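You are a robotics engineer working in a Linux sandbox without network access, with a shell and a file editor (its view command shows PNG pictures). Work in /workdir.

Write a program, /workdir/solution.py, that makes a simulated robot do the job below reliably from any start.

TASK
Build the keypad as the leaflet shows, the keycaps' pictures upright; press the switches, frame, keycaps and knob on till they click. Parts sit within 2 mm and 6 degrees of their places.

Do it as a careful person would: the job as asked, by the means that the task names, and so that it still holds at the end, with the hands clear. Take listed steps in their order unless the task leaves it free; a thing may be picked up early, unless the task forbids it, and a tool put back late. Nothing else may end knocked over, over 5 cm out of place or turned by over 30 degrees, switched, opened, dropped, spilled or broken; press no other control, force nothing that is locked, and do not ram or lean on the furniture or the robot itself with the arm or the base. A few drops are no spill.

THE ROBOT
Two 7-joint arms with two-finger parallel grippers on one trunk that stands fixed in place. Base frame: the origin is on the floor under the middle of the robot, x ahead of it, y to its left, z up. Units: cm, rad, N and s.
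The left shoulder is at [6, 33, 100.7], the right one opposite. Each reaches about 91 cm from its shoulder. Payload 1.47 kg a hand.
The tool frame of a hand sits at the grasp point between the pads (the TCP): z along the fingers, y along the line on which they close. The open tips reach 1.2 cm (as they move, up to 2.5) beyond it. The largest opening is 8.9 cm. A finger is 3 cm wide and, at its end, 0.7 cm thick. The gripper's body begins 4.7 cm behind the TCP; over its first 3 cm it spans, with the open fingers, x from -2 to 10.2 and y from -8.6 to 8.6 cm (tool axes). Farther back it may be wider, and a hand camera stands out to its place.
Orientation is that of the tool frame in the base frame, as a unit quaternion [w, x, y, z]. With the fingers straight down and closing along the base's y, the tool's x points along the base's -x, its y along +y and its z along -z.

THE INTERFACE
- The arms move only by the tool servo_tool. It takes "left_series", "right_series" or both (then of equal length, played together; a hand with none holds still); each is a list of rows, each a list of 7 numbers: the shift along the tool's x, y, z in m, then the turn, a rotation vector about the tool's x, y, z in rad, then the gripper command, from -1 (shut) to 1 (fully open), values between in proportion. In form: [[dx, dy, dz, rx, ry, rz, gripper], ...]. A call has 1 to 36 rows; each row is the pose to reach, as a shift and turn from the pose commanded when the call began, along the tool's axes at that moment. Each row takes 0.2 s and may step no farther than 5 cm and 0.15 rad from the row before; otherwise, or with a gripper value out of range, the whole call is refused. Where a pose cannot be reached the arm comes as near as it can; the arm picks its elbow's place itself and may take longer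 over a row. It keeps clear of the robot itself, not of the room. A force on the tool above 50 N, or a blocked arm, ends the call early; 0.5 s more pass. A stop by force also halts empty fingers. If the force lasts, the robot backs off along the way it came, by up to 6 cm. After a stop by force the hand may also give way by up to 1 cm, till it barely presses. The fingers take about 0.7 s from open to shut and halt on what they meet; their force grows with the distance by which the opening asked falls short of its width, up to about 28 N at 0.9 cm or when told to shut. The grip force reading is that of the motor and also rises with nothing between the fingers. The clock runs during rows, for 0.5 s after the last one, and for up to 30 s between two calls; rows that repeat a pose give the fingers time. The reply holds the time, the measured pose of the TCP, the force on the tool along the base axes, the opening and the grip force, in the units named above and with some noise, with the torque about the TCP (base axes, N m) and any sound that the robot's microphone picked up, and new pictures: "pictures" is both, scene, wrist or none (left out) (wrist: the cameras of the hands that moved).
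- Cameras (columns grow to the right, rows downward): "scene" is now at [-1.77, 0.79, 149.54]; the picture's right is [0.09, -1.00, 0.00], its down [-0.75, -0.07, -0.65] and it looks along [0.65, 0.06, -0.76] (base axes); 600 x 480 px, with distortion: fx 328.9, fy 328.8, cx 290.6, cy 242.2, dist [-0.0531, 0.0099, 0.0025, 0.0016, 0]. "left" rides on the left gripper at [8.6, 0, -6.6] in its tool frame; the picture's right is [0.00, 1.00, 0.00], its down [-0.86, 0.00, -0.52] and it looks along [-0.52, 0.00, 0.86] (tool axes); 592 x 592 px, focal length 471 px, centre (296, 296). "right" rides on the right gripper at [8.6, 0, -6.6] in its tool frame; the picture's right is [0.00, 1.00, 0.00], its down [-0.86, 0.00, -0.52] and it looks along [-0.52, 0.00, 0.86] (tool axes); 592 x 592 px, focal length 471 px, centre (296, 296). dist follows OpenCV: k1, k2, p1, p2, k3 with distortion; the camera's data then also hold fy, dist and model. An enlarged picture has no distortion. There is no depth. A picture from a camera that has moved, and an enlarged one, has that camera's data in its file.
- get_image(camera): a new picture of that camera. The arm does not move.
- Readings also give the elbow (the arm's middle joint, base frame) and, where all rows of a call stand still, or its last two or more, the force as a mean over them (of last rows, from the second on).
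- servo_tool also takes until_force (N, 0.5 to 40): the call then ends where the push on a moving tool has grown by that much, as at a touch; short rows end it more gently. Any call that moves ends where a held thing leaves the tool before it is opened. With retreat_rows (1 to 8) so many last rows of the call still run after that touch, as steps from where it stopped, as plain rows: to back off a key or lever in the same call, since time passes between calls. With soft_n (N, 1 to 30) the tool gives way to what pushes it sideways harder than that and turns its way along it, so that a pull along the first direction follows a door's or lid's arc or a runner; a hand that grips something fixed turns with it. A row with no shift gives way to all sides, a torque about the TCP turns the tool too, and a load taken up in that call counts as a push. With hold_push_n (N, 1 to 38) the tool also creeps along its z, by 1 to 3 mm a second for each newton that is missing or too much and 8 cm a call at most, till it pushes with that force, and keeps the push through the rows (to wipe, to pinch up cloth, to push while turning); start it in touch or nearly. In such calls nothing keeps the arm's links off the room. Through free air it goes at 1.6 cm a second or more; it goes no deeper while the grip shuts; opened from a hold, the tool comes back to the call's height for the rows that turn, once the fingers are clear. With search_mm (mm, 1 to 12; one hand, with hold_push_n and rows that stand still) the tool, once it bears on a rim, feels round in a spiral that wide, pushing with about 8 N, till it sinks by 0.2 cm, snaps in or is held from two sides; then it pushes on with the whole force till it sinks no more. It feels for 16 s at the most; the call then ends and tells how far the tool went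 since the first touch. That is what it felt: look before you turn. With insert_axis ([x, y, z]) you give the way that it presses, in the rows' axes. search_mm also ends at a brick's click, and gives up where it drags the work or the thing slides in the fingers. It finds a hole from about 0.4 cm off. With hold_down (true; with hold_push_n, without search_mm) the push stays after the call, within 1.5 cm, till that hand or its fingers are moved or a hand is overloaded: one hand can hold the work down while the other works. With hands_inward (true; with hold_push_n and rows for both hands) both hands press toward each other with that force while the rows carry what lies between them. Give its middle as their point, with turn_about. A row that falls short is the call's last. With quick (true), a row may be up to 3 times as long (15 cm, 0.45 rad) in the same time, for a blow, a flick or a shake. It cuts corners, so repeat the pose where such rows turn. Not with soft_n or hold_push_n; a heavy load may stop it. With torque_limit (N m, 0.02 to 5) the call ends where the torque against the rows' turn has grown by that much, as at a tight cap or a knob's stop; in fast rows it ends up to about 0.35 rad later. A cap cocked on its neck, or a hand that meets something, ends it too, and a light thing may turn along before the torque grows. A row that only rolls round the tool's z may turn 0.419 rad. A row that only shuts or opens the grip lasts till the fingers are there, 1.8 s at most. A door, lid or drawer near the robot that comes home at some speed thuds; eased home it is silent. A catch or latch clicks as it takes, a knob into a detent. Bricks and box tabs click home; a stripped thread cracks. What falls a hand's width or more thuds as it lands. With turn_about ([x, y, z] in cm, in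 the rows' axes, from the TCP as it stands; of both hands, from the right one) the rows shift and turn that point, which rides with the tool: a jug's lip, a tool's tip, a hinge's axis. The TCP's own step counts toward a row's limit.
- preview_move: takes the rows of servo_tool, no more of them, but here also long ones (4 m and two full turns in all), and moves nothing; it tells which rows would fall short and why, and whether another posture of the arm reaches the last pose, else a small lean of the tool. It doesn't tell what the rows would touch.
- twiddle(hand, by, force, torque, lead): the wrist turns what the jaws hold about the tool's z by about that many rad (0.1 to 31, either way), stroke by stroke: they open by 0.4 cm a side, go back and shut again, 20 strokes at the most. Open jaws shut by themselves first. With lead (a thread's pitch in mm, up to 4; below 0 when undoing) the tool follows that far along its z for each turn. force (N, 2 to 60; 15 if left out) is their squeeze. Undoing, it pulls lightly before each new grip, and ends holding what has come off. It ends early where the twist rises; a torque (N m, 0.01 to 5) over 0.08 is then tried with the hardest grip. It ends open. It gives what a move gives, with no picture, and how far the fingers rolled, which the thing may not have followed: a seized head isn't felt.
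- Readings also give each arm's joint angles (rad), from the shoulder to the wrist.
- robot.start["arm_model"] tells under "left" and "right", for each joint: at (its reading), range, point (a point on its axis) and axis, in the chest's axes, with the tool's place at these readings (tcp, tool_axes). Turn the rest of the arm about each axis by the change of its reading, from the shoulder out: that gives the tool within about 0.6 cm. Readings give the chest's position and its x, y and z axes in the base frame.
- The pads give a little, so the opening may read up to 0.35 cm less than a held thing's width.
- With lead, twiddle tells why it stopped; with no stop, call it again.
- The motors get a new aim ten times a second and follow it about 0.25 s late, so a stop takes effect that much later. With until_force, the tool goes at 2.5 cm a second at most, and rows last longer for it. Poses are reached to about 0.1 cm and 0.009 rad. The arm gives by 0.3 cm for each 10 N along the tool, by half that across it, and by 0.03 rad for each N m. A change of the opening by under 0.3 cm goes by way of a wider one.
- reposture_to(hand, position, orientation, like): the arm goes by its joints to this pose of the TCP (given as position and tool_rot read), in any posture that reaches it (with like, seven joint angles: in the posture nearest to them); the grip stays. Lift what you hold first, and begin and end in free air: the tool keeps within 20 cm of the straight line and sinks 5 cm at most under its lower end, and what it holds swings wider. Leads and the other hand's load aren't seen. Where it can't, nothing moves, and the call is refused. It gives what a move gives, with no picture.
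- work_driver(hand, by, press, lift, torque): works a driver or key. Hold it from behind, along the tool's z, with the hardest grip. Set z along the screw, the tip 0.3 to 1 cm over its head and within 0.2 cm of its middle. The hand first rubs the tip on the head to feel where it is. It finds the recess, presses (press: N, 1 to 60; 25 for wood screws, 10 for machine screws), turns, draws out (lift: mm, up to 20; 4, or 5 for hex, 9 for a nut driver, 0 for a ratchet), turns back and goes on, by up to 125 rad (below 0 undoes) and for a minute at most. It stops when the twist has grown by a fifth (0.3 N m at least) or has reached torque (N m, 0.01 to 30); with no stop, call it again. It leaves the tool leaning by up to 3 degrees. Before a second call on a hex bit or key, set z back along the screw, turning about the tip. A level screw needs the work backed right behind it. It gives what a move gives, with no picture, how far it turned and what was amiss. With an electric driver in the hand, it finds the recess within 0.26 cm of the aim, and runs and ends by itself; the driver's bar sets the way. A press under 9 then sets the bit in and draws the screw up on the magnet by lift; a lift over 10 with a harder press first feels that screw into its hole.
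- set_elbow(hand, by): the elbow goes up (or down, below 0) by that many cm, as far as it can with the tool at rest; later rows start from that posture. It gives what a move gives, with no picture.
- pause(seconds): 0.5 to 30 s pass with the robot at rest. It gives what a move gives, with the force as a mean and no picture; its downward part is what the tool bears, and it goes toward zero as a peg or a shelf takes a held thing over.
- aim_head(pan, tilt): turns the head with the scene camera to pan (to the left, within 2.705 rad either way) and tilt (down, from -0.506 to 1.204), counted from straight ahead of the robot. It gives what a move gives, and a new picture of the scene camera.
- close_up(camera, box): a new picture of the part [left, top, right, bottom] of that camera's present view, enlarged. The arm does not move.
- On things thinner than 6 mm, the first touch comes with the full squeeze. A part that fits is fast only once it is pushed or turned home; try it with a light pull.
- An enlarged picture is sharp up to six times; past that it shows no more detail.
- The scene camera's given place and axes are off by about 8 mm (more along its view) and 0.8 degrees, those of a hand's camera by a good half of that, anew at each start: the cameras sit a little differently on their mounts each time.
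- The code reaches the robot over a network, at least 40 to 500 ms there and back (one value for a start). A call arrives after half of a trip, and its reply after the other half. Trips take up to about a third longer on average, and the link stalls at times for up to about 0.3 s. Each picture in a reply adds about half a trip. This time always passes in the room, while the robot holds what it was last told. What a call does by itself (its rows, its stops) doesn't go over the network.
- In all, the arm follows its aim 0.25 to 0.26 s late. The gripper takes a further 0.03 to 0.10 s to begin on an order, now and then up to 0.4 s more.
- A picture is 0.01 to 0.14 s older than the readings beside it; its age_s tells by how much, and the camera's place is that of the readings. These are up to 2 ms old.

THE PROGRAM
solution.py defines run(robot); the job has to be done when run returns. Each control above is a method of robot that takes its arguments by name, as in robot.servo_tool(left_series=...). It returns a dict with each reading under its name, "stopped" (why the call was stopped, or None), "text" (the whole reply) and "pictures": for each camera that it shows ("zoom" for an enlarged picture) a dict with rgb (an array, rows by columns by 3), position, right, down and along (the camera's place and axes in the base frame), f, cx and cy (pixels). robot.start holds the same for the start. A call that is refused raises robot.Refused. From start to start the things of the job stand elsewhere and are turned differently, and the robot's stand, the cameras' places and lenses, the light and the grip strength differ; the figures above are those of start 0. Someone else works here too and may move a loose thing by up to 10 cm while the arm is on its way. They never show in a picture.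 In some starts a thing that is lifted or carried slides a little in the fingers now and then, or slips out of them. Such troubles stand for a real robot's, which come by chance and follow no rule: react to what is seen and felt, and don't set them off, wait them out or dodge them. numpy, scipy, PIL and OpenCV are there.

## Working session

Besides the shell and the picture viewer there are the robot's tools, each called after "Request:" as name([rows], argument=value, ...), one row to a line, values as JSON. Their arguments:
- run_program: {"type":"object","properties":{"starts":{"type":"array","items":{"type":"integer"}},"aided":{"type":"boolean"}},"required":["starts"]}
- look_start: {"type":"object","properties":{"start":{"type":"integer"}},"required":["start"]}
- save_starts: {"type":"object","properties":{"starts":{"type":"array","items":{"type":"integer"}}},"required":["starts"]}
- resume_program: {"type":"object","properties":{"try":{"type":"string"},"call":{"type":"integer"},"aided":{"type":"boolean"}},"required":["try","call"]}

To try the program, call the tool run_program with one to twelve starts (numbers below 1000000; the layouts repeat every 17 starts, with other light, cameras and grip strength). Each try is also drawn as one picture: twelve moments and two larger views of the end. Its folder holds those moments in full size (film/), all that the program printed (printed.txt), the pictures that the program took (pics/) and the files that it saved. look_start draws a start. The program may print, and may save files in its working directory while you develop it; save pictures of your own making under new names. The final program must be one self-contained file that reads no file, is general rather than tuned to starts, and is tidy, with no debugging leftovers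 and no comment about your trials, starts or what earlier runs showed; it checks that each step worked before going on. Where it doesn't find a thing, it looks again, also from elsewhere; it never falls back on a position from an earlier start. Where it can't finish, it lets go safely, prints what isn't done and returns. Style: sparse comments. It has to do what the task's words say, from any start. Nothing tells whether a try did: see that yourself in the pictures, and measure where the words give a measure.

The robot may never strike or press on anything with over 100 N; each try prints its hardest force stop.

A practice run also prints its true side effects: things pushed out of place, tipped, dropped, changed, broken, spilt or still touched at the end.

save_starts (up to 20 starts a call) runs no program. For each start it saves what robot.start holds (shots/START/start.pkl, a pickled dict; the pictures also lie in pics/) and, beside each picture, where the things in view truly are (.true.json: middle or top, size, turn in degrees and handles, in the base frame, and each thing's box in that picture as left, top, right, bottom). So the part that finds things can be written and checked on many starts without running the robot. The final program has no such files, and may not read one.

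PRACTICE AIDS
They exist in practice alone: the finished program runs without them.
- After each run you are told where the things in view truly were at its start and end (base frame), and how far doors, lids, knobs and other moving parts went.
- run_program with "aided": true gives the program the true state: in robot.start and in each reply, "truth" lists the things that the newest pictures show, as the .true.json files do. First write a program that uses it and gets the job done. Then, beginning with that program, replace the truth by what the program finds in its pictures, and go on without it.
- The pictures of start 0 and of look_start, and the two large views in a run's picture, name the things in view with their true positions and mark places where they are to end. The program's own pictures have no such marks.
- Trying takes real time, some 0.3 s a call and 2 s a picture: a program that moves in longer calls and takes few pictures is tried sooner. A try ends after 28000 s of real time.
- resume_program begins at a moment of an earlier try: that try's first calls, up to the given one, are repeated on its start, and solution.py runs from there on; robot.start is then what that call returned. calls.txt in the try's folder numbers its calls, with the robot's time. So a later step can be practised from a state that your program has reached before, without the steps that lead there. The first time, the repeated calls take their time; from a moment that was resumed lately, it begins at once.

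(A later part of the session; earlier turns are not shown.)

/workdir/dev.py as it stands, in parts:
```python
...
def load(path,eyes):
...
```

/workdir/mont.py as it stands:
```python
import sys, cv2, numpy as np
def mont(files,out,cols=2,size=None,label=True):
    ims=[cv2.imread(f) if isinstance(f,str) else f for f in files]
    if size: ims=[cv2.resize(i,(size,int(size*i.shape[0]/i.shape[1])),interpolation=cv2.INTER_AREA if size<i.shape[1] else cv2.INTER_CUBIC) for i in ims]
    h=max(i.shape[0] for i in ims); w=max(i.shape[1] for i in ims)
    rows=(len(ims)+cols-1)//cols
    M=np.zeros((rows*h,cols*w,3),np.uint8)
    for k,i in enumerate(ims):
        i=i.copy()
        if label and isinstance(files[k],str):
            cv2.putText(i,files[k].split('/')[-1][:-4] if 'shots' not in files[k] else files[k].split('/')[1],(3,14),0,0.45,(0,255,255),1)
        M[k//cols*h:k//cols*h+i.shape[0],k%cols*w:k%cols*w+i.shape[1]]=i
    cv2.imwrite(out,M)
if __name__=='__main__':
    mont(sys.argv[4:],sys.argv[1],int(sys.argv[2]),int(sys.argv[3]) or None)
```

```bash
cd /workdir; cat src/d_hand.py; cat src/x_rec.py; cat dev.py; cat b0.sh
```

```text
# ---------------------------------------------------------------- hands

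DOWN = np.diag([-1.0, 1.0, -1.0, 1.0])
ARM, WRIST_BACK, WRIST_SIDE = 64.9, 24.7, 7.6
ROLL_STOP = -2.8
TUCK = (0.4, 0.5, 1.4)


def tool_pose(p, yaw, lean=0.0):
    """Fingers down, the camera looking along yaw; a positive lean swings the fingers that way too."""
    return flat(*p, yaw) @ pose(rv=(0, -lean, 0)) @ DOWN


def split(T):
    """The tool's orientation as a swing from straight down and a yaw."""
    axis = np.cross(-UP, T[:3, 2])
    swing = axis / max(norm(axis), 1e-9) * np.arccos(np.clip(-T[2, 2], -1, 1))
    return swing, yaw_of(pose(rv=-swing) @ T @ DOWN)


def raised(T, height):
    return shift(z=height) @ T


def glide(start, end, step, laps=0):
    """Poses along a straight line, with gentle first and last steps."""
    (swing0, yaw0), (swing1, yaw1) = split(start), split(end)
    turn, way = wrap(yaw1 - yaw0) + 2 * np.pi * laps, end[:3, 3] - start[:3, 3]
    n = int(np.ceil(max(norm(way) / step, (abs(turn) + norm(swing1 - swing0)) / 0.14, 1e-6)))
    marks = np.cumsum([0.5] + [1.0] * (n - 1) + [0.5]) / n if n > 2 else np.arange(1, n + 1) / n
    return [pose(start[:3, 3] + s * way, swing0 + s * (swing1 - swing0)) @ flat(0, 0, 0, yaw0 + s * turn) @ DOWN
            for s in marks]


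class Arm:
    """The kinematics of one arm. Its tuck is the angle by which the elbow is swung in from straight up."""

    def __init__(self, start, name):
        model, chest = start["arm_model"][name], np.array(start["chest position"])
        self.side = 1 if name == "left" else -1
        self.zero, self.points = np.array(model["at"]), np.array(model["point"]) + chest
        self.axes = np.array(model["axis"]) / norm(model["axis"], 1)[:, None]
        self.end = pose(model["tcp"] + chest, Rotation.from_matrix(np.transpose(model["tool_axes"])).as_rotvec())
        self.shoulder = self.points[0]

    def forward(self, q):
        """The tool's pose, its Jacobian and the tuck."""
        M, points, axes = np.eye(4), [], []
        for p, a, R in zip(self.points, self.axes, Rotation.from_rotvec(self.axes * (q - self.zero)[:, None]).as_matrix()):
            points.append(apply(M, p))
            axes.append(M[:3, :3] @ a)
            M = M @ np.r_[np.c_[R, p - R @ p], [[0, 0, 0, 1]]]
        T, elbow, line = M @ self.end, points[3] - self.shoulder, points[5] - self.shoulder
        across = np.cross(UP, line)
        tuck = np.arctan2(-self.side * elbow @ across, elbow @ np.cross(line / norm(line), across))
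        return T, np.vstack([np.cross(axes, T[:3, 3] - np.array(points)).T, np.transpose(axes)]), tuck

    def follow(self, q, T, tuck=None, rounds=2):
        """The joints at T by the least change from q, as the robot finds them, or with the given tuck."""
        for _ in range(rounds):
            now, J, angle = self.forward(q)
            error = np.r_[T[:3, 3] - now[:3, 3], rotvec(T @ inv(now))]
            if tuck is not None:
                slope = [(self.forward(q + d)[2] - angle) / 1e-3 for d in np.eye(7) * 1e-3]
                J, error = np.vstack([J, slope]), np.r_[error, tuck - angle]
            change = J.T @ np.linalg.solve(J @ J.T + 1e-3 * np.eye(len(J)), error)
            q = q + change / max(1, norm(change) / 0.4)
        return q

    def posture(self, T, tuck=TUCK[1]):
        """The joints at T with the elbow up and forward."""
        q = np.array([-self.side * self.bearing(T[:3, 3]), 0.6, 0, 1.6, 0, 1.0, 0])
        q[6] = wrap(self.side * (split(T)[1] - self.bearing(T[:3, 3])) - np.pi)
        q = self.follow(q, T, tuck, 9)
        if q[1] < 0:
            q[:3] = wrap(q[0] + np.pi), -q[1], wrap(q[2] + np.pi)
        q[6] = (q[6] - ROLL_STOP) % (2 * np.pi) + ROLL_STOP
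        return q

    def bearing(self, p):
        return float(np.arctan2(p[1] - self.shoulder[1], p[0] - self.shoulder[0]))

    def slack(self, T):
        """How many cm of reach are to spare at T; below 0 it is out of reach."""
        v = T[:3, 3] - WRIST_BACK * T[:3, 2] - self.shoulder
        along = v @ T[:3, 2]
        stretch = np.hypot(along, norm(v - along * T[:3, 2]) - WRIST_SIDE)
        return min(ARM - stretch, stretch - 26)


class Hand(Arm):
    def __init__(self, robot, name):
        super().__init__(robot.start, name)
        self.robot, self.name, self.mount = robot, name, MOUNT.copy()
        self.read(robot.start)
        self.aim, self.opening = self.tool, self.width

    def read(self, reply):
        w, x, y, z = reply[self.name + "_tool_rot"]
        self.tool = pose(reply[self.name + "_position"], Rotation.from_quat([x, y, z, w]).as_rotvec())
        self.width = reply[self.name + "_grip_width"]
        self.force = np.array(reply[self.name + "_ft_force"], float)
        self.joints = np.array(reply[self.name + "_joint angles"], float)
        self.stopped, self.text = reply.get("stopped"), reply.get("text", "")

    def reposture(self, goal):
        """Goes to these joint angles in short stages, none of which lets the tool sink."""
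        start, floor = self.joints, min(self.tool[2, 3], self.forward(goal)[0][2, 3])
        stages = int(np.abs(goal - start)[:6].max() / 0.6) + 1
        for k in range(1, stages + 1):
            q = start + (goal - start) * k / stages
            T = self.forward(q)[0]
            T = raised(T, max(0, floor - T[2, 3]))
            x, y, z, w = map(float, Rotation.from_matrix(T[:3, :3]).as_quat())
            like = np.clip(self.follow(q, T, rounds=4), -3, 3).tolist()
            self.read(self.robot.reposture_to(hand=self.name, position=T[:3, 3].tolist(), orientation=[w, x, y, z], like=like))
            self.aim = self.tool
            if self.stopped:
                raise Trouble(f"the {self.name} arm is blocked ({self.stopped})")

    def unfold(self, T, tuck):
        """Goes from any posture to T with the elbow forward; an elbow behind the shoulder comes over the inner side."""
        goal = self.posture(T, tuck)
        if self.joints[1] < 0 and self.side < 0:
            turn = min(self.joints[0], goal[0])
            self.reposture(np.array([turn, 0, 0.6 - turn, 2.0, 0, 1.3, (self.joints[6] + goal[6]) / 2]))
        self.reposture(goal)

    def send(self, poses, **options):
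        steps = [inv(self.aim) @ T for T in poses]
        grip = float(np.clip(self.opening / 4.44 - 1, -1, 1))
        rows = [[*map(float, S[:3, 3] / 100), *map(float, rotvec(S)), grip] for S in steps]
        self.read(self.robot.servo_tool(**{self.name + "_series": rows}, **options))
        miss = inv(poses[-1]) @ self.tool
        arrived = not self.stopped and norm(miss[:3, 3]) < 0.6 and norm(rotvec(miss)) < 0.04
        if not arrived or "hold_push_n" in options:
            self.aim = self.tool
        else:
            # The joints land with some scatter, so the reading corrects the aim only in part.
            self.aim = poses[-1] @ pose(0.45 * miss[:3, 3], 0.45 * rotvec(miss))
        return arrived

    def play(self, poses, **options):
        """Goes through the poses; False if it was stopped or fell short."""
        poses = poses + [poses[-1]] * 2
        while poses:
            n = 1
            while n < min(36, len(poses)) and norm(rotvec(inv(self.aim) @ poses[n])) < 2.9:
                n += 1
            if not self.send(poses[:n], **options) and (self.stopped or n == len(poses)):
                return False
            poses = poses[n:]
        return True

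    def move(self, *targets, step=4.0, **options):
        return self.play(sum((glide(a, b, step) for a, b in zip((self.aim,) + targets, targets)), []), **options)

    def go(self, *targets, **options):
        if not self.move(*targets, **options) and (self.stopped or not self.move(targets[-1], **options)):
            raise Trouble(f"the {self.name} hand did not arrive ({self.stopped})")

    def route(self, T):
        """Poses on the way to T that keep the wrist off its stop, and the tucks that they would bring."""
        laps = 0
        for _ in range(2):
            poses, q, tucks = glide(self.aim, T, 4.0, laps), self.joints, []
            for P in poses:
                q = self.follow(q, P)
                tucks.append(self.forward(q)[2])
            over = int((q[6] - ROLL_STOP) // (2 * np.pi))
            if not over:
                break
            laps -= self.side * over
        return poses, tucks

    def travel(self, T):
        """Goes to T through free air, keeping the elbow in, away from the room."""
        poses, tucks = self.route(T)
        change = max(TUCK[0] - min(tucks), min(0, TUCK[2] - max(tucks)))
        if abs(change) > 0.02:
            tuck = self.forward(self.joints)[2] + change + 0.12 * np.sign(change)
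            self.reposture(np.clip(self.follow(self.joints, self.aim, tuck, 6), -3, 3))
            poses = self.route(T)[0]
        if not self.play(poses):
            raise Trouble(f"the {self.name} hand did not get through ({self.stopped})")

    def settle(self, T, points, tolerance, height=0.08, tries=14):
        """Repeats a small move till the given points of the tool frame are sideways within the tolerance."""
        for k in range(tries):
            error = apply(self.tool, points) - apply(T, points)
            if norm(error[:, :2], 1).max() < tolerance * (1 + 0.06 * k) and abs(error[:, 2].mean()) < height:
                return True
            self.go(T)
        return False

    def open_to(self, width, rows=2):
        self.opening = width
        aim = self.aim
        self.send([aim] * rows)
        if not self.stopped:
            self.aim = aim

    def look(self, points=None):
        """A picture, enlarged so as to hold the given points."""
        if points is not None:
            q = apply(inv(self.tool @ self.mount), points)
            uv = np.clip(296 + 471 * q[:, :2] / np.maximum(q[:, 2:], 1), 0, 592)
            size = int(np.clip(np.ptp(uv, axis=0).max() + 8, 100, 592))
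            if size < 540:
                left, top = (int(c) for c in np.clip((uv.min(0) + uv.max(0) - size) / 2, 0, 592 - size))
                reply = self.robot.close_up(camera=self.name, box=[left, top, left + size, top + size])
                return View(reply["pictures"]["zoom"], self.tool, self.width, self)
        return View(self.robot.get_image(camera=self.name)["pictures"][self.name], self.tool, self.width, self)


import pickle, time
np.set_printoptions(precision=3,suppress=True,linewidth=170)
LOG=[]
class Rec:
    def __init__(s,robot): s._r=robot; s.start=robot.start; s.Refused=robot.Refused; s.truth={}; s.n=0; s.note(robot.start)
    def note(s,r):
        if r.get('truth'): s.seen=r['truth']
    def __getattr__(s,k):
        f=getattr(s._r,k)
        def g(**kw):
            r=f(**kw); s.n+=1; s.note(r); LOG.append((k,kw,dict(r)))
            ex=[l for l in r['text'].split('\n') if not l.startswith(('time_s','left_','right_','chest','head pan','left joints','right joints')) and 'times; it has' not in l]
            ex=[l for l in ex if 'as much as was asked' not in l]
            if ex and k not in('get_image','close_up'): print('   #',s.n,k,' / '.join(ex)[:260])
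            return r
        return g
def save(): pickle.dump(LOG,open('log.pkl','wb'))
def tpose(t): return flat(t['centre'][0],t['centre'][1],t['foot_top_z'][0],np.radians(t['yaw']))
def desc(T): return f"{T[:3,3].round(3)} rv{np.degrees(rotvec(T)).round(2)}"
def box_points(T,L,W,H): return apply(T,[(a*L/2,b*W/2,z) for a in(-1,1) for b in(-1,1) for z in(0,H)])
import pickle, numpy as np, cv2, sys
np.set_printoptions(precision=3,suppress=True,linewidth=170)
from mont import mont
for f in ('a_geom','b_shapes0','c_vision'): exec(open(f'/workdir/src/{f}.py').read())
class Eye:
    def __init__(s): s.mount=MOUNT.copy()
def toolT(r,h):
    q=r[h+'_tool_rot']; T=np.eye(4); T[:3,:3]=Rotation.from_quat([q[1],q[2],q[3],q[0]]).as_matrix(); T[:3,3]=r[h+'_position']; return T
def load(path,eyes):
    out=[];last=None
    for k,kw,r in pickle.load(open(path,'rb')):
        if 'left_position' in r: last=r
        for c,p in r.get('pictures',{}).items():
            h=kw['camera'] if c=='zoom' else c
            if h=='scene': continue
            v=View(p,toolT(last,h),last[h+'_grip_width'],eyes[h]); v.tag=kw.get('tag'); v.hand=h; v.pic=p; out.append(v)
    return out
def draw(v,items,k=1,gain=None):
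    im=v.rgb[:,:,::-1].astype(np.float32); im=np.clip(im*(gain or 110/im.mean()),0,255).astype(np.uint8)
    im=cv2.resize(im,None,fx=k,fy=k,interpolation=cv2.INTER_CUBIC)
    for sh,T,*o in items:
        e=Edges(sh,T,v,0.1,o[0] if o else ())
        for u in e.uv: cv2.circle(im,tuple(np.rint(((u+.5)*k-.5)*8).astype(int)),7,(0,0,255),-1,cv2.LINE_AA,3)
    return im
def joint(make,dims,T,views,eye=None,fixed=(),it=5,freedoms=(0,1,2,5),spread=0.05):
    names=[k for k in dims if k not in fixed]
    for i in range(it):
        sh=make(dims); sets=[]
        for v in views:
            Tv=fit(sh,T,[v],(0,1,5,2),reach=0.25 if i<2 else 0.1)[0] if eye else T
            e=Edges(sh,Tv,v,0.3)
            if not e.count: continue
            idx=[np.abs(sh.points-p).sum(1).argmin() for p in e.P]
            fd,w=e.match(np.zeros(e.count),spread*(1.5 if i<2 else 0.7)); sets.append((e,idx,fd,w/(1+(fd/(0.03 if eye else spread))**2)))
        D=[]
        for k in names:
            s2=make({**dims,k:dims[k]+1e-5}); assert len(s2.points)==len(sh.points); D.append((s2.points-sh.points)/1e-5)
        D=np.array(D).reshape(len(names),len(sh.points),3); n=len(names); nf=len(freedoms)
        def res(x):
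            P=sh.points+np.tensordot(x[:n],D,1); Tn=T@nudge(x[n:n+nf],freedoms); o=[x[:n]*0.02]
            for e,idx,fd,w in sets:
                e.P=P[idx]; cam=e.view.cam@pose(x[-6:-3],x[-3:]) if eye else None
                o.append((e.offsets(Tn,cam)-fd)*np.sqrt(w))
            return np.concatenate(o)
        s=least_squares(res,np.zeros(n+nf+(6 if eye else 0)),loss='linear' if eye else 'cauchy',f_scale=0.02); x=s.x
        for k,d in zip(names,x): dims[k]+=d
        T=T@nudge(x[n:n+nf],freedoms)
        if eye: eye.mount=eye.mount@pose(x[-6:-3],x[-3:])
    print({k:round(float(v),3) for k,v in dims.items()},T[:3,3],np.degrees(yaw_of(T)),'mad',np.median(np.abs(s.fun)).round(4))
    if eye: d=inv(MOUNT)@eye.mount; print('mount',d[:3,3],rotvec(d))
    return T
cat src/a_geom.py src/b_shapes0.py src/b_shapes1.py src/c_vision.py src/d_hand.py src/x_rec.py expc.py exp.py > solution.py
```

```bash
cd /workdir; cat expc.py; echo ------; cat exp.py; echo -----; cat k3.py; ls runs shots
```

```text
def run(robot):
    robot=Rec(robot)
    try: main(robot)
    finally: save()
def setup(robot):
    global L,R,show,CASE
    L=Hand(robot,'left'); R=Hand(robot,'right')
    L.mount=MOUNT@pose([-0.161,-0.241,0.358],[-0.0078,-0.0026,0.0027]); R.mount=MOUNT@pose([-0.118,0.291,0.211],[0.009,0.001,0])
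    def show(*n,near=None): print('   truth',[(t['name'],t['centre'],t['yaw'],t['tilt'],t['foot_top_z']) for t in robot.seen if t['name'] in n and (near is None or norm(np.array(t['centre'][:2])-near[:2,3])<7)])
    CASE=case_shape()
def pick(L,sh,T,dims,G,w,sq=0.7):
    L.opening=w+1.4
    L.go(raised(L.aim,max(0,82-L.aim[2,3]))); L.travel(raised(T@G,7)); L.go(raised(T@G,4))
    v=L.look(box_points(T,*dims)); T,a=fit(sh,T,[v],reach=0.5); print('found',desc(T),a)
    L.go(T@G,step=1.5); ok=L.settle(T@G,[(0,0,2.5)],0.1,0.06)
    H=inv(L.tool)@T
    L.open_to(w-sq,3); print('width',L.width); L.go(raised(L.aim,4),step=1.5)
    return H
def relook(L,sh,H,Tc,placed,dims=None):
    v=L.look(); v2=L.look(box_points(L.tool@H,*dims)) if dims else v
    Th,a=fit(sh,L.tool@H,[v2],(0,1,5,2,4),0.2); print('in hand',desc(inv(L.tool@H)@Th),a); H=inv(L.tool)@Th
    Tc,a=fit(CASE,Tc,[v],others=[(sh,Th)]+[(s,Tc@P) for s,P in placed]); print('case',desc(Tc),a)
    return H,Tc
------
def main(robot):
    setup(robot)
    Tc=flat(62.72,7.62,72,np.radians(-56.8)); placed=[(slab(12.76,2.54,0.2),shift(z=0.51))]
    L.go(raised(L.aim,14)); L.reposture(L.posture(tool_pose((58,20,92),np.pi/2)))
    sh=board_shape(); T=flat(61.6,27.9,73.8,np.radians(-83))
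    H=pick(L,sh,T,(12.87,2.6,2.2),tool_pose((SHAFT-0.6,0,tip_length(1.2)+0.22),0),1.21)
    L.travel(Tc@shift(-3,-6,7)@inv(H)); H,Tc=relook(L,sh,H,Tc,placed)
    G=Tc@shift(z=1.35)@inv(H); L.go(raised(G,4),raised(G,1),step=1.5); L.go(raised(G,0.5)); print(L.settle(raised(G,0.5),apply(H,[(-6.4,0,0),(6.4,0,0)]),0.04)); 
    L.move(G,step=0.2,until_force=3); print(desc(inv(Tc)@L.tool@H),L.force,L.stopped); L.look(); show('circuit board')
    L.open_to(1.9); L.go(raised(L.aim,4),step=1.5); v=L.look(); show('circuit board','keypad case')
    placed.append((sh,shift(z=0.71)))
    sh=plate_shape(); T=flat(69.1,28.9,73.8,np.radians(-83))
    H=pick(L,sh,T,(13.67,3.61,0.26),tool_pose((0,0,tip_length(3.6)-0.12),np.pi),3.61)
    L.travel(Tc@shift(0,-6,7)@inv(H)); H,Tc=relook(L,sh,H,Tc,placed)
    G=Tc@shift(z=RIM+0.2)@inv(H); L.go(raised(G,4),raised(G,1.3),step=1.5); print(L.settle(raised(G,1.3),apply(H,[(-6.4,0,0),(6.4,0,0)]),0.05)); L.go(G,step=0.5)
    print(L.settle(G,apply(H,[(-6.4,0,0),(6.4,0,0)]),0.03,0.05),desc(inv(Tc)@L.tool@H))
    L.open_to(4.3); L.go(raised(L.aim,4),step=1.5); v=L.look(); show('brass plate','keypad case')
    T,a=fit(sh,Tc@shift(z=1.45),[v],(0,1,5,2,4),0.2,others=[(CASE,Tc)]); print('seated',desc(inv(Tc)@T),a); print(robot.n)
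    placed.append((sh,shift(z=1.45)))
    sh=switch_shape()
    for k,(x,y,yaw) in enumerate(((51.1,0.9,-30),(60.3,-8.9,-7),(63.9,-5.9,-73))):
        T=flat(x,y,72,wrap(np.radians(yaw+45),np.pi/2)-np.pi*0.75)
        H=pick(L,sh,T,(2.4,2.4,1.6),tool_pose((0.7,0,tip_length(1.56)+0.6),np.pi),1.565)
        S=Tc@shift(KEYS[k],0,0); L.travel(raised(S@inv(H),6)); L.go(raised(S@inv(H),3)); H,Tc=relook(L,sh,H,Tc,placed,(2.4,2.4,1.6))
        S=Tc@shift(KEYS[k],0,1.22); G=S@inv(H)
        L.go(raised(G,0.7),step=1); print(L.settle(raised(G,0.7),[H[:3,3]],0.025),robot.n)
        for f in (3,8,14):
            L.move(raised(G,-0.5),step=0.1,until_force=f); print(f,desc(inv(S)@L.tool@H),L.force); 
        L.look(); show('key switch',near=Tc)
        L.open_to(2.4); L.go(raised(L.aim,3),step=1.5); L.open_to(0); P=S@tool_pose((0,0,2.46+1.61),np.pi/2+np.pi)
        P=S@tool_pose((0.8,0,2.46+1.61),np.pi)
        L.go(raised(P,0.6))
        for f in (2,6,12,20): L.move(raised(P,-1.2),step=0.1,until_force=f); print('press',f,desc(inv(S)@L.tool@DOWN@shift(z=-2.46)),L.force)
        L.go(raised(L.aim,4)); L.look(); show('key switch',near=Tc); placed.append((sh,shift(KEYS[k],0,1.22)))
-----
from dev import *
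exec(open('src/d_hand.py').read())
np.set_printoptions(precision=1,suppress=True,linewidth=170)
def pts(a,q):
    M=np.eye(4);P=[];A=[]
    for p,ax,d in zip(a.points,a.axes,q-a.zero):
        P.append(apply(M,p));A.append(M[:3,:3]@ax); M=M@shift(*p)@pose(rv=ax*d)@shift(*-p)
    return np.array(P),np.array(A)
def extent(a,q):
    P,A=pts(a,q); return min((P[3]-6*A[3])[1],((P[3]+P[5])/2-6*A[3])[1])-5, (P[5]-5*A[5])[1]-4.5
class Fake:
    def __init__(s,st): s.start=st; s.path={'left':[],'right':[]}
    def reposture_to(s,hand,position,orientation,like):
        s.path[hand].append(np.array(like)); r=dict(s.start); r[hand+'_position']=position; r[hand+'_tool_rot']=orientation; r[hand+'_joint angles']=like; return r
if __name__=='__main__':
  for n in range(17):
    s=pickle.load(open(f'shots/{n}/start.pkl','rb')); f=Fake(s); out=[]
    for name,T,tk in (('left',tool_pose((48,38,100),0.9),0.1),('right',tool_pose((50,-18,100),-0.9),0.5)):
        h=Hand(f,name); q0=h.joints; h.unfold(T,tk); Q=[q0]+f.path[name]
        Q=[a+(b-a)*u for a,b in zip(Q,Q[1:]) for u in np.linspace(0,1,5)]
        P=np.array([h.forward(q)[0][:3,3] for q in Q]); E=np.array([extent(h,q) for q in Q])
        out+=[len(f.path[name]),P.min(0),P.max(0)]+([E[0],E.min(0)] if name=='right' else [])
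    print(n,*out)
  print(extent(h,np.array([0.689, -0.312, -0.258, 2.082, -0.082, 1.368, -2.632])),extent(h,np.array([0.09,-0.53,-0.16,2.29,0.67,1.43,0.62])))
runs:
002_start0
003_start0
004_start0
005_start0
006_start0
007_start0
007_start1
007_start3
007_start9
008_start0
009_start0
010_start0
011_start0
012_start0
013_start0
014_start0
015_start0
016_start0
017_start0

shots:
0
1
10
11
12
13
14
15
16
2
3
4
5
6
7
8
9
```

View /workdir/start0/pics/000_scene.png

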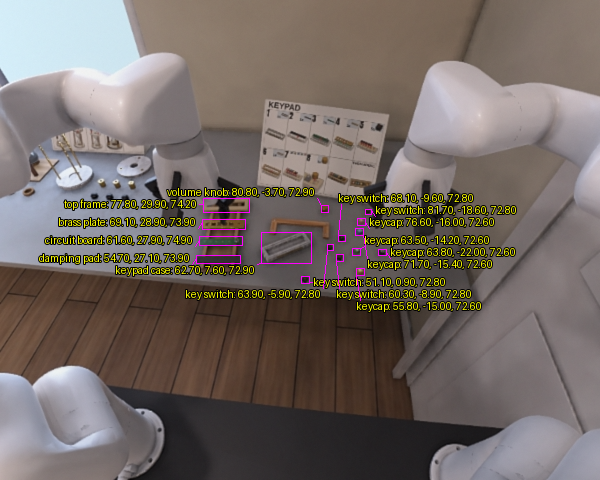

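```bash
cd /workdir; python3 - <<'E'
import json,glob,pickle,numpy as np
for n in range(17):
    th={}
    allt=[]
    for c in ('scene','left','right'):
        for t in json.load(open(f'shots/{n}/pics/000_{c}.true.json'))['things']:
            if not any(t['name']==u['name'] and t['centre']==u['centre'] for u in allt): allt.append(t)
    s=pickle.load(open(f'shots/{n}/start.pkl','rb'))
    def f(nm): return ' '.join(f"({t['centre'][0]:.0f},{t['centre'][1]:.0f},{t['yaw']:.0f})" for t in allt if t['name']==nm)
    print(n,'head',s['head pan, tilt'],'case',f('keypad case'),'pad',f('damping pad'),'frame',f('top frame'),'leaf',f('leaflet'),'\n    sw',f('key switch'),'\n    cap',f('keycap'),'knob',f('volume knob'), set(t['name'] for t in allt)-{'keypad case','damping pad','circuit board','brass plate','key switch','keycap','top frame','volume knob','parts rest','leaflet'})
E
```

```text
0 head [0.094, 0.857] case (63,8,-57) pad (55,27,-83) frame (78,30,-83) leaf  
    sw (51,1,-30) (60,-9,-7) (82,-19,104) (64,-6,-73) (68,-10,114) 
    cap (77,-16,117) (64,-14,42) (72,-15,127) (56,-15,18) (64,-22,102) knob (81,-4,-125) set()
1 head [0.099, 0.763] case (70,-6,-90) pad (57,18,-88) frame (81,19,-88) leaf  
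    sw (76,-22,84) (52,-24,-151) (72,-34,66) (52,-10,-57) (63,-34,120) 
    cap (70,-19,-81) (79,-8,-5) (64,-1,79) (56,-8,-51) (60,-5,95) knob (81,2,109) set()
2 head [-0.105, 0.677] case (57,12,177) pad (54,24,-90) frame (77,24,-90) leaf  
    sw (76,-12,53) (74,-24,1) (68,8,81) (52,1,-107) (52,-15,-80) 
    cap (62,-7,-102) (69,1,-8) (78,-6,-4) (68,-9,46) (59,2,144) knob (59,-12,-144) set()
3 head [-0.618, 0.806] case (56,-43,-135) pad (59,-18,-127) frame (78,-32,-127) leaf (70,-67,-130) 
    sw (37,-48,138) (50,-34,85) (50,-24,-166) (40,-50,-107) (44,-61,-15) 
    cap (36,-65,-123) (38,-55,14) (62,-50,90) knob (45,-43,-138) set()
4 head [-0.012, 0.853] case (70,-6,-90) pad (57,15,-68) frame (78,24,-68) leaf  
    sw (62,3,-108) (54,5,-68) (62,-10,-57) (76,-21,-125) (80,-0,55) 
    cap (55,-38,164) (74,-36,-175) (64,-28,-124) (76,-28,7) (64,-4,-32) knob (53,-17,-18) set()
5 head [-0.005, 0.853] case (70,4,-90) pad (58,26,-95) frame (81,24,-95) leaf  
    sw (55,14,50) (64,1,-155) (59,15,-6) (54,3,-57) (65,-24,-28) 
    cap (68,-18,-59) (81,-4,-82) (57,-1,94) (82,-22,54) (82,12,144) knob (57,-18,-128) set()
6 head [-0.012, 0.85] case (67,2,-114) pad (57,26,-102) frame (80,21,-102) leaf  
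    sw (56,9,136) (58,-7,-37) (86,0,105) (77,2,-108) (66,-23,171) 
    cap (81,-5,-133) (56,-14,102) (74,-30,40) (54,-6,-145) (73,-23,31) knob (57,-22,46) set()
7 head [-0.042, 0.878] case (63,2,-172) pad (54,29,-98) frame (78,26,-98) leaf  
    sw (58,-15,117) (55,-27,25) (80,-5,-18) (68,-14,-91) (59,-19,-51) 
    cap (65,-18,-42) (52,-19,48) (60,-6,134) (62,-32,-136) (78,13,-156) knob (61,9,91) set()
8 head [-0.042, 0.864] case (59,8,87) pad (56,24,-81) frame (79,28,-81) leaf  
    sw (82,4,-108) (65,-14,125) (83,-14,79) (69,2,-98) (65,-31,20) 
    cap (75,-22,155) (80,13,-128) (63,-21,89) (64,-7,140) (60,-11,-14) knob (57,-4,68) set()
9 head [0.023, 0.857] case (70,4,-90) pad (55,24,-76) frame (78,30,-76) leaf  
    sw (62,-16,-71) (77,-12,-154) (60,-3,-21) (60,-10,-107) (68,-22,-103) 
    cap (50,8,60) (58,9,-74) (62,-31,-26) (68,-35,171) (58,-25,-159) knob (83,-24,174) set()
10 head [-0.19, 0.709] case (70,-6,-90) pad (56,19,-87) frame (79,20,-87) leaf  
    sw (74,-20,-146) (72,8,-87) (61,0,32) (62,-22,-117) (54,-4,-149) 
    cap (72,-31,110) (54,-21,120) (81,-1,106) (83,-21,64) (56,-36,-9) knob (60,-7,96) set()
11 head [0.079, 0.89] case (65,1,88) pad (56,30,-114) frame (77,20,-114) leaf  
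    sw (82,2,-15) (55,-9,124) (58,-25,81) (76,-14,-106) (57,4,91) 
    cap (64,-22,-156) (71,-21,8) (75,-30,-21) (56,-15,125) (77,-21,-20) knob (50,4,-112) set()
12 head [0.01, 0.833] case (70,-1,-90) pad (58,24,-90) frame (81,24,-90) leaf  
    sw (76,3,-64) (71,-14,-144) (73,-27,98) (66,-14,-55) (83,-9,4) 
    cap (58,-10,-92) (69,-23,-50) (62,-5,-105) (58,-18,55) (69,-33,8) knob (53,-23,-155) set()
13 head [-0.625, 0.712] case (56,-43,-135) pad (61,-15,-135) frame (78,-31,-135) leaf  
    sw (46,-67,96) (31,-43,-15) (60,-66,12) (42,-50,-168) (46,-30,-4) 
    cap (33,-52,-85) (50,-38,126) (39,-43,28) (36,-50,-52) (58,-33,-111) knob (51,-59,-77) set()
14 head [-0.066, 0.737] case (57,8,30) pad (57,31,-107) frame (79,24,-107) leaf  
    sw (60,-13,131) (70,3,0) (80,-4,-156) (59,-7,-78) (58,-22,-118) 
    cap (84,7,-117) (78,-28,-130) (73,-15,-147) (64,-2,24) (71,-22,-114) knob (53,-2,-127) set()
15 head [0.164, 0.881] case (70,4,-90) pad (57,30,-98) frame (80,26,-98) leaf  
    sw (79,8,43) (58,9,65) (64,-1,127) (76,-2,-75) (63,-20,-104) 
    cap (58,-14,-134) (62,-10,140) (57,1,-57) (70,17,-175) (74,-16,-145) knob (51,-1,-59) set()
16 head [-0.463, 0.894] case (56,-43,-135) pad (64,-17,-127) frame (82,-31,-127) leaf (80,-57,-137) 
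    sw (50,-36,152) (36,-49,-27) (37,-39,-22) (46,-44,-126) (37,-61,-133) 
    cap (51,-61,96) (46,-51,-15) (65,-34,108) (42,-36,154) knob (45,-33,113) set()
```

```bash
cd /workdir; ls v | head -80; ls runs/005_start0 runs/005_start0/pics | head -80; ls runs/007_start1/pics runs/007_start3/pics runs/002_start0/pics runs/003_start0/pics
```

```text
a.png
b.png
runs/005_start0:
calls.txt
film
film.png
log.pkl
pics
printed.txt
solution.py

runs/005_start0/pics:
000_left.json
000_left.png
000_right.json
000_right.png
000_scene.json
000_scene.png
003_zoom.json
003_zoom.png
006_zoom.json
006_zoom.png
008_zoom.json
008_zoom.png
010_zoom.json
010_zoom.png
012_zoom.json
012_zoom.png
016_zoom.json
016_zoom.png
019_zoom.json
019_zoom.png
021_zoom.json
021_zoom.png
023_zoom.json
023_zoom.png
025_zoom.json
025_zoom.png
029_zoom.json
029_zoom.png
031_zoom.json
031_zoom.png
034_zoom.json
034_zoom.png
036_zoom.json
036_zoom.png
038_zoom.json
038_zoom.png
042_zoom.json
042_zoom.png
044_zoom.json
044_zoom.png
047_zoom.json
047_zoom.png
049_zoom.json
049_zoom.png
051_zoom.json
051_zoom.png
055_zoom.json
055_zoom.png
056_zoom.json
056_zoom.png
057_zoom.json
057_zoom.png
059_zoom.json
059_zoom.png
062_zoom.json
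062_zoom.png
063_zoom.json
063_zoom.png
064_zoom.json
064_zoom.png
066_zoom.json
066_zoom.png
069_zoom.json
069_zoom.png
070_zoom.json
070_zoom.png
071_zoom.json
071_zoom.png
073_zoom.json
073_zoom.png
runs/002_start0/pics:
000_left.json
000_left.png
000_right.json
000_right.png
000_scene.json
000_scene.png
001_zoom.json
001_zoom.png
002_zoom.json
002_zoom.png
003_zoom.json
003_zoom.png
004_zoom.json
004_zoom.png
005_zoom.json
005_zoom.png
006_zoom.json
006_zoom.png
007_zoom.json
007_zoom.png
008_zoom.json
008_zoom.png
009_zoom.json
009_zoom.png

runs/003_start0/pics:
000_left.json
000_left.png
000_right.json
000_right.png
000_scene.json
000_scene.png
015_right.json
015_right.png
017_zoom.json
017_zoom.png
019_zoom.json
019_zoom.png
021_zoom.json
021_zoom.png
025_right.json
025_right.png
026_zoom.json
026_zoom.png
029_right.json
029_right.png
030_zoom.json
030_zoom.png
034_zoom.json
034_zoom.png
038_left.json
038_left.png
040_left.json
040_left.png
042_left.json
042_left.png
046_left.json
046_left.png
048_left.json
048_left.png
050_left.json
050_left.png
054_left.json
054_left.png
055_zoom.json
055_zoom.png

runs/007_start1/pics:
000_left.json
000_left.png
000_right.json
000_right.png
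000_scene.json
000_scene.png

runs/007_start3/pics:
000_left.json
000_left.png
000_right.json
000_right.png
000_scene.json
000_scene.png
```

```bash
cd /workdir; python3 mont.py v/a.png 6 300 runs/005_start0/pics/{003,006,008,016,019,021,029,031,034,042,044,047,055,056,057,062,069,070}_zoom.png; python3 mont.py v/b.png 3 560 runs/002_start0/pics/00{1,2,3,4,5,6}_zoom.png
```

```text
(no output)
```

View /workdir/v/a.png

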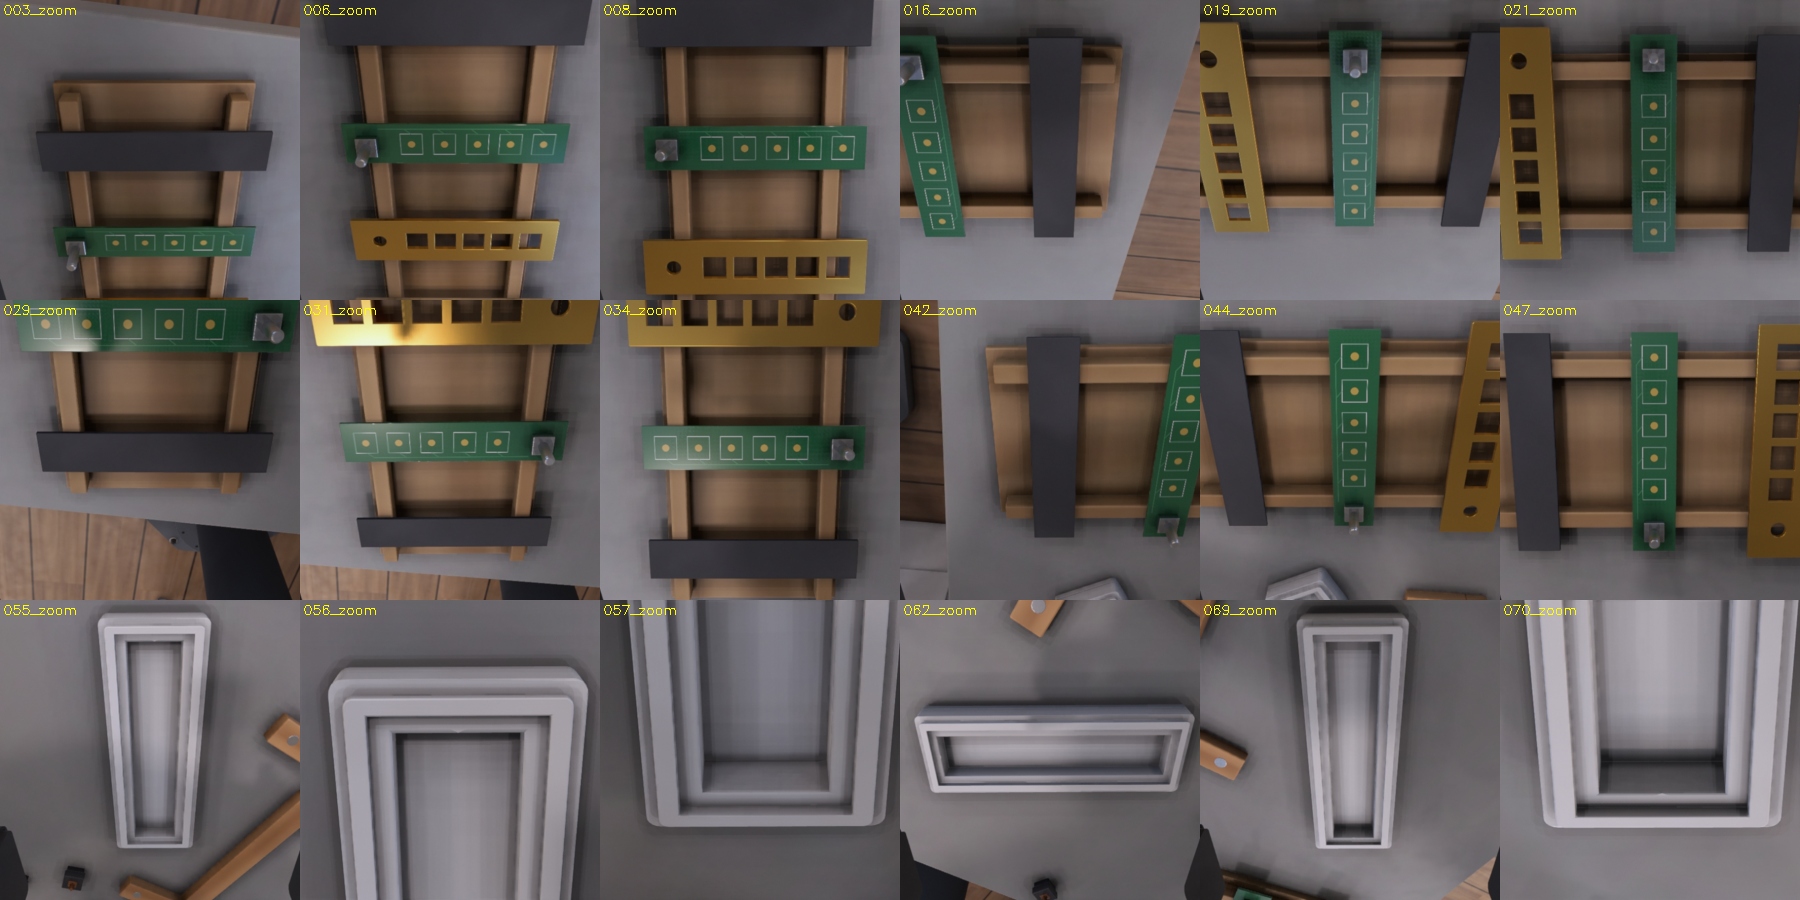

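View /workdir/v/b.png

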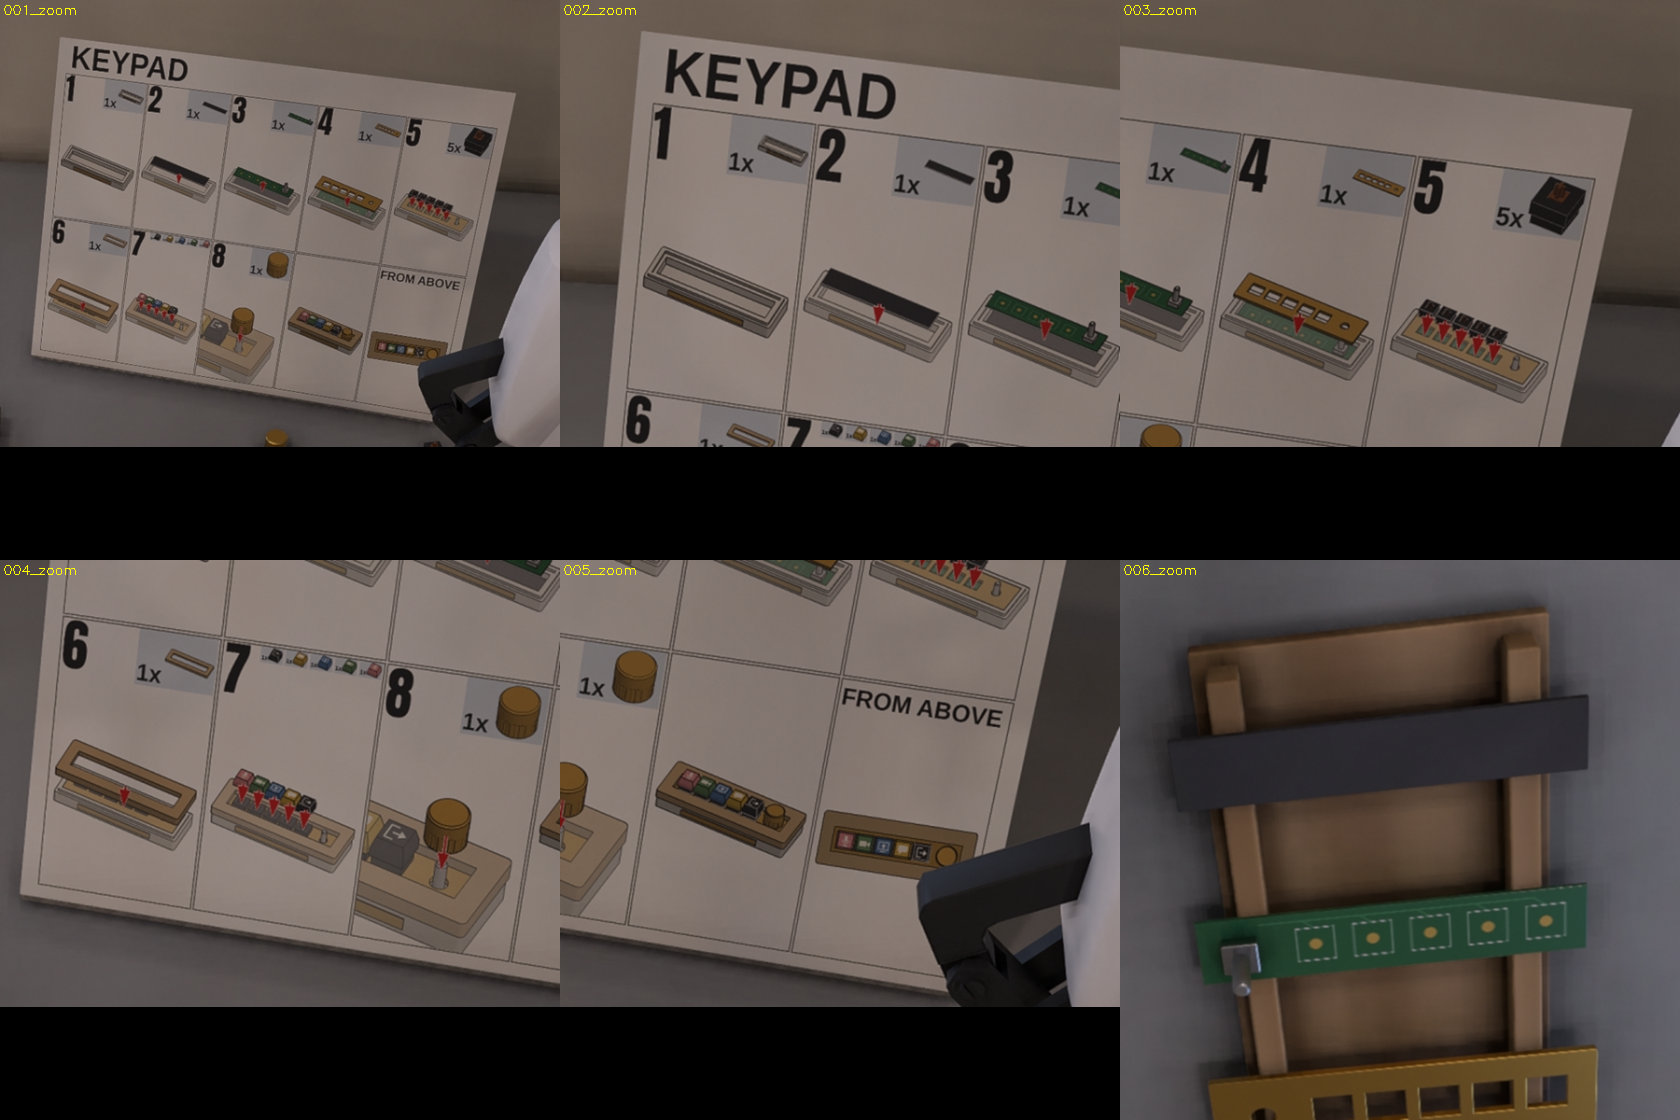

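```bash
cd /workdir; cat > t1.py <<'E'
from dev import *
import json
ims=[]
for n in range(17):
    s=pickle.load(open(f'shots/{n}/start.pkl','rb'))
    im=np.hstack([cv2.resize(s['pictures'][c]['rgb'][:330,:,::-1],None,fx=0.55,fy=0.55,interpolation=cv2.INTER_AREA) for c in ('left','right')])
    im=np.clip(im*(120/im.mean()),0,255).astype(np.uint8); cv2.putText(im,str(n),(3,15),0,0.6,(0,255,255),2); ims.append(im)
ims.append(ims[0]*0)
cv2.imwrite('v/a.png',np.vstack([np.hstack(ims[i:i+3]) for i in range(0,18,3)]))
E
python3 t1.py
```

```text
(no output)
```

View /workdir/v/a.png

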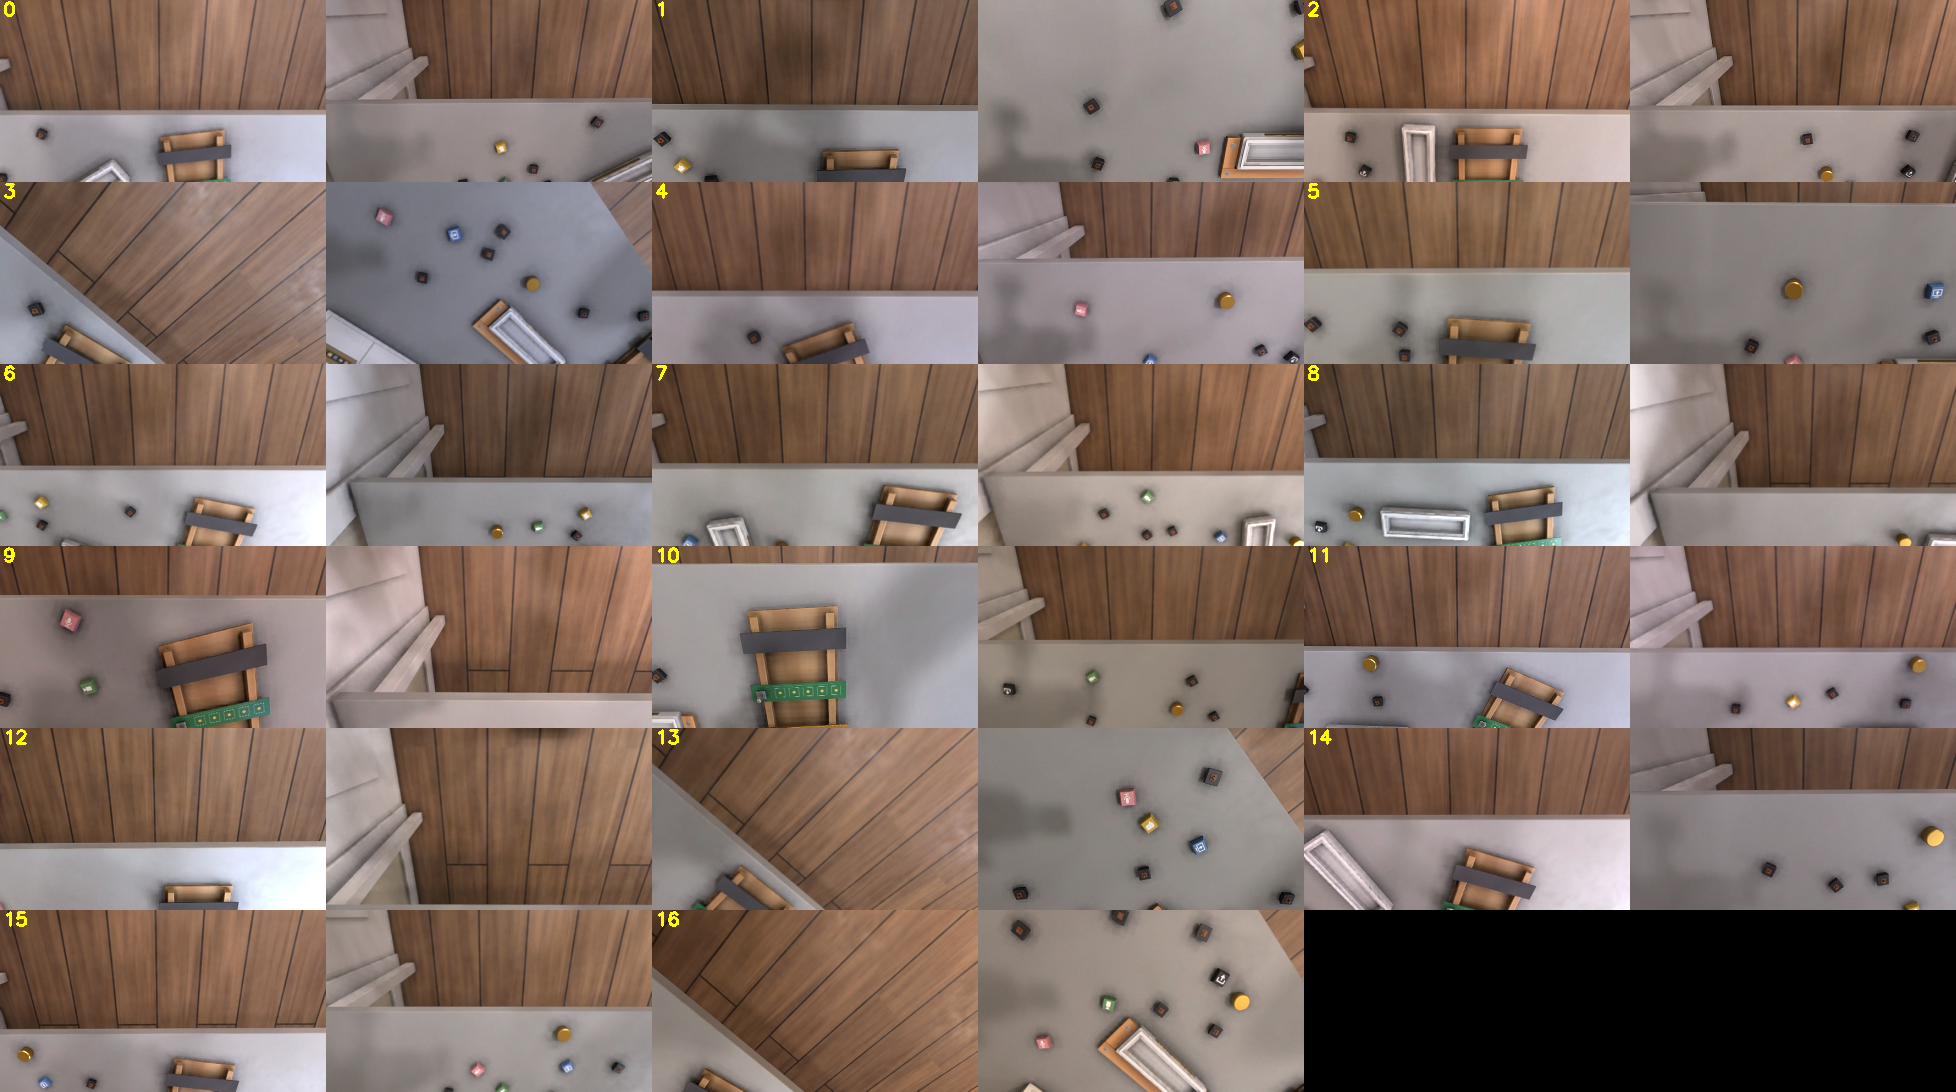

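```bash
cd /workdir; cat > t1.py <<'E'
from dev import *
import json
ims=[]
for n in range(17):
    s=pickle.load(open(f'shots/{n}/start.pkl','rb'))
    im=np.hstack([cv2.resize(s['pictures'][c]['rgb'][::-1,::-1][:280,100:500,::-1],None,fx=0.8,fy=0.8,interpolation=cv2.INTER_AREA) for c in ('left','right')])
    im=np.clip(im*(120/im.mean()),0,255).astype(np.uint8); cv2.putText(im,str(n),(3,15),0,0.6,(0,255,255),2); ims.append(im)
ims.append(ims[0]*0)
cv2.imwrite('v/a.png',np.vstack([np.hstack(ims[i:i+3]) for i in range(0,18,3)]))
E
python3 t1.py
```

```text
(no output)
```

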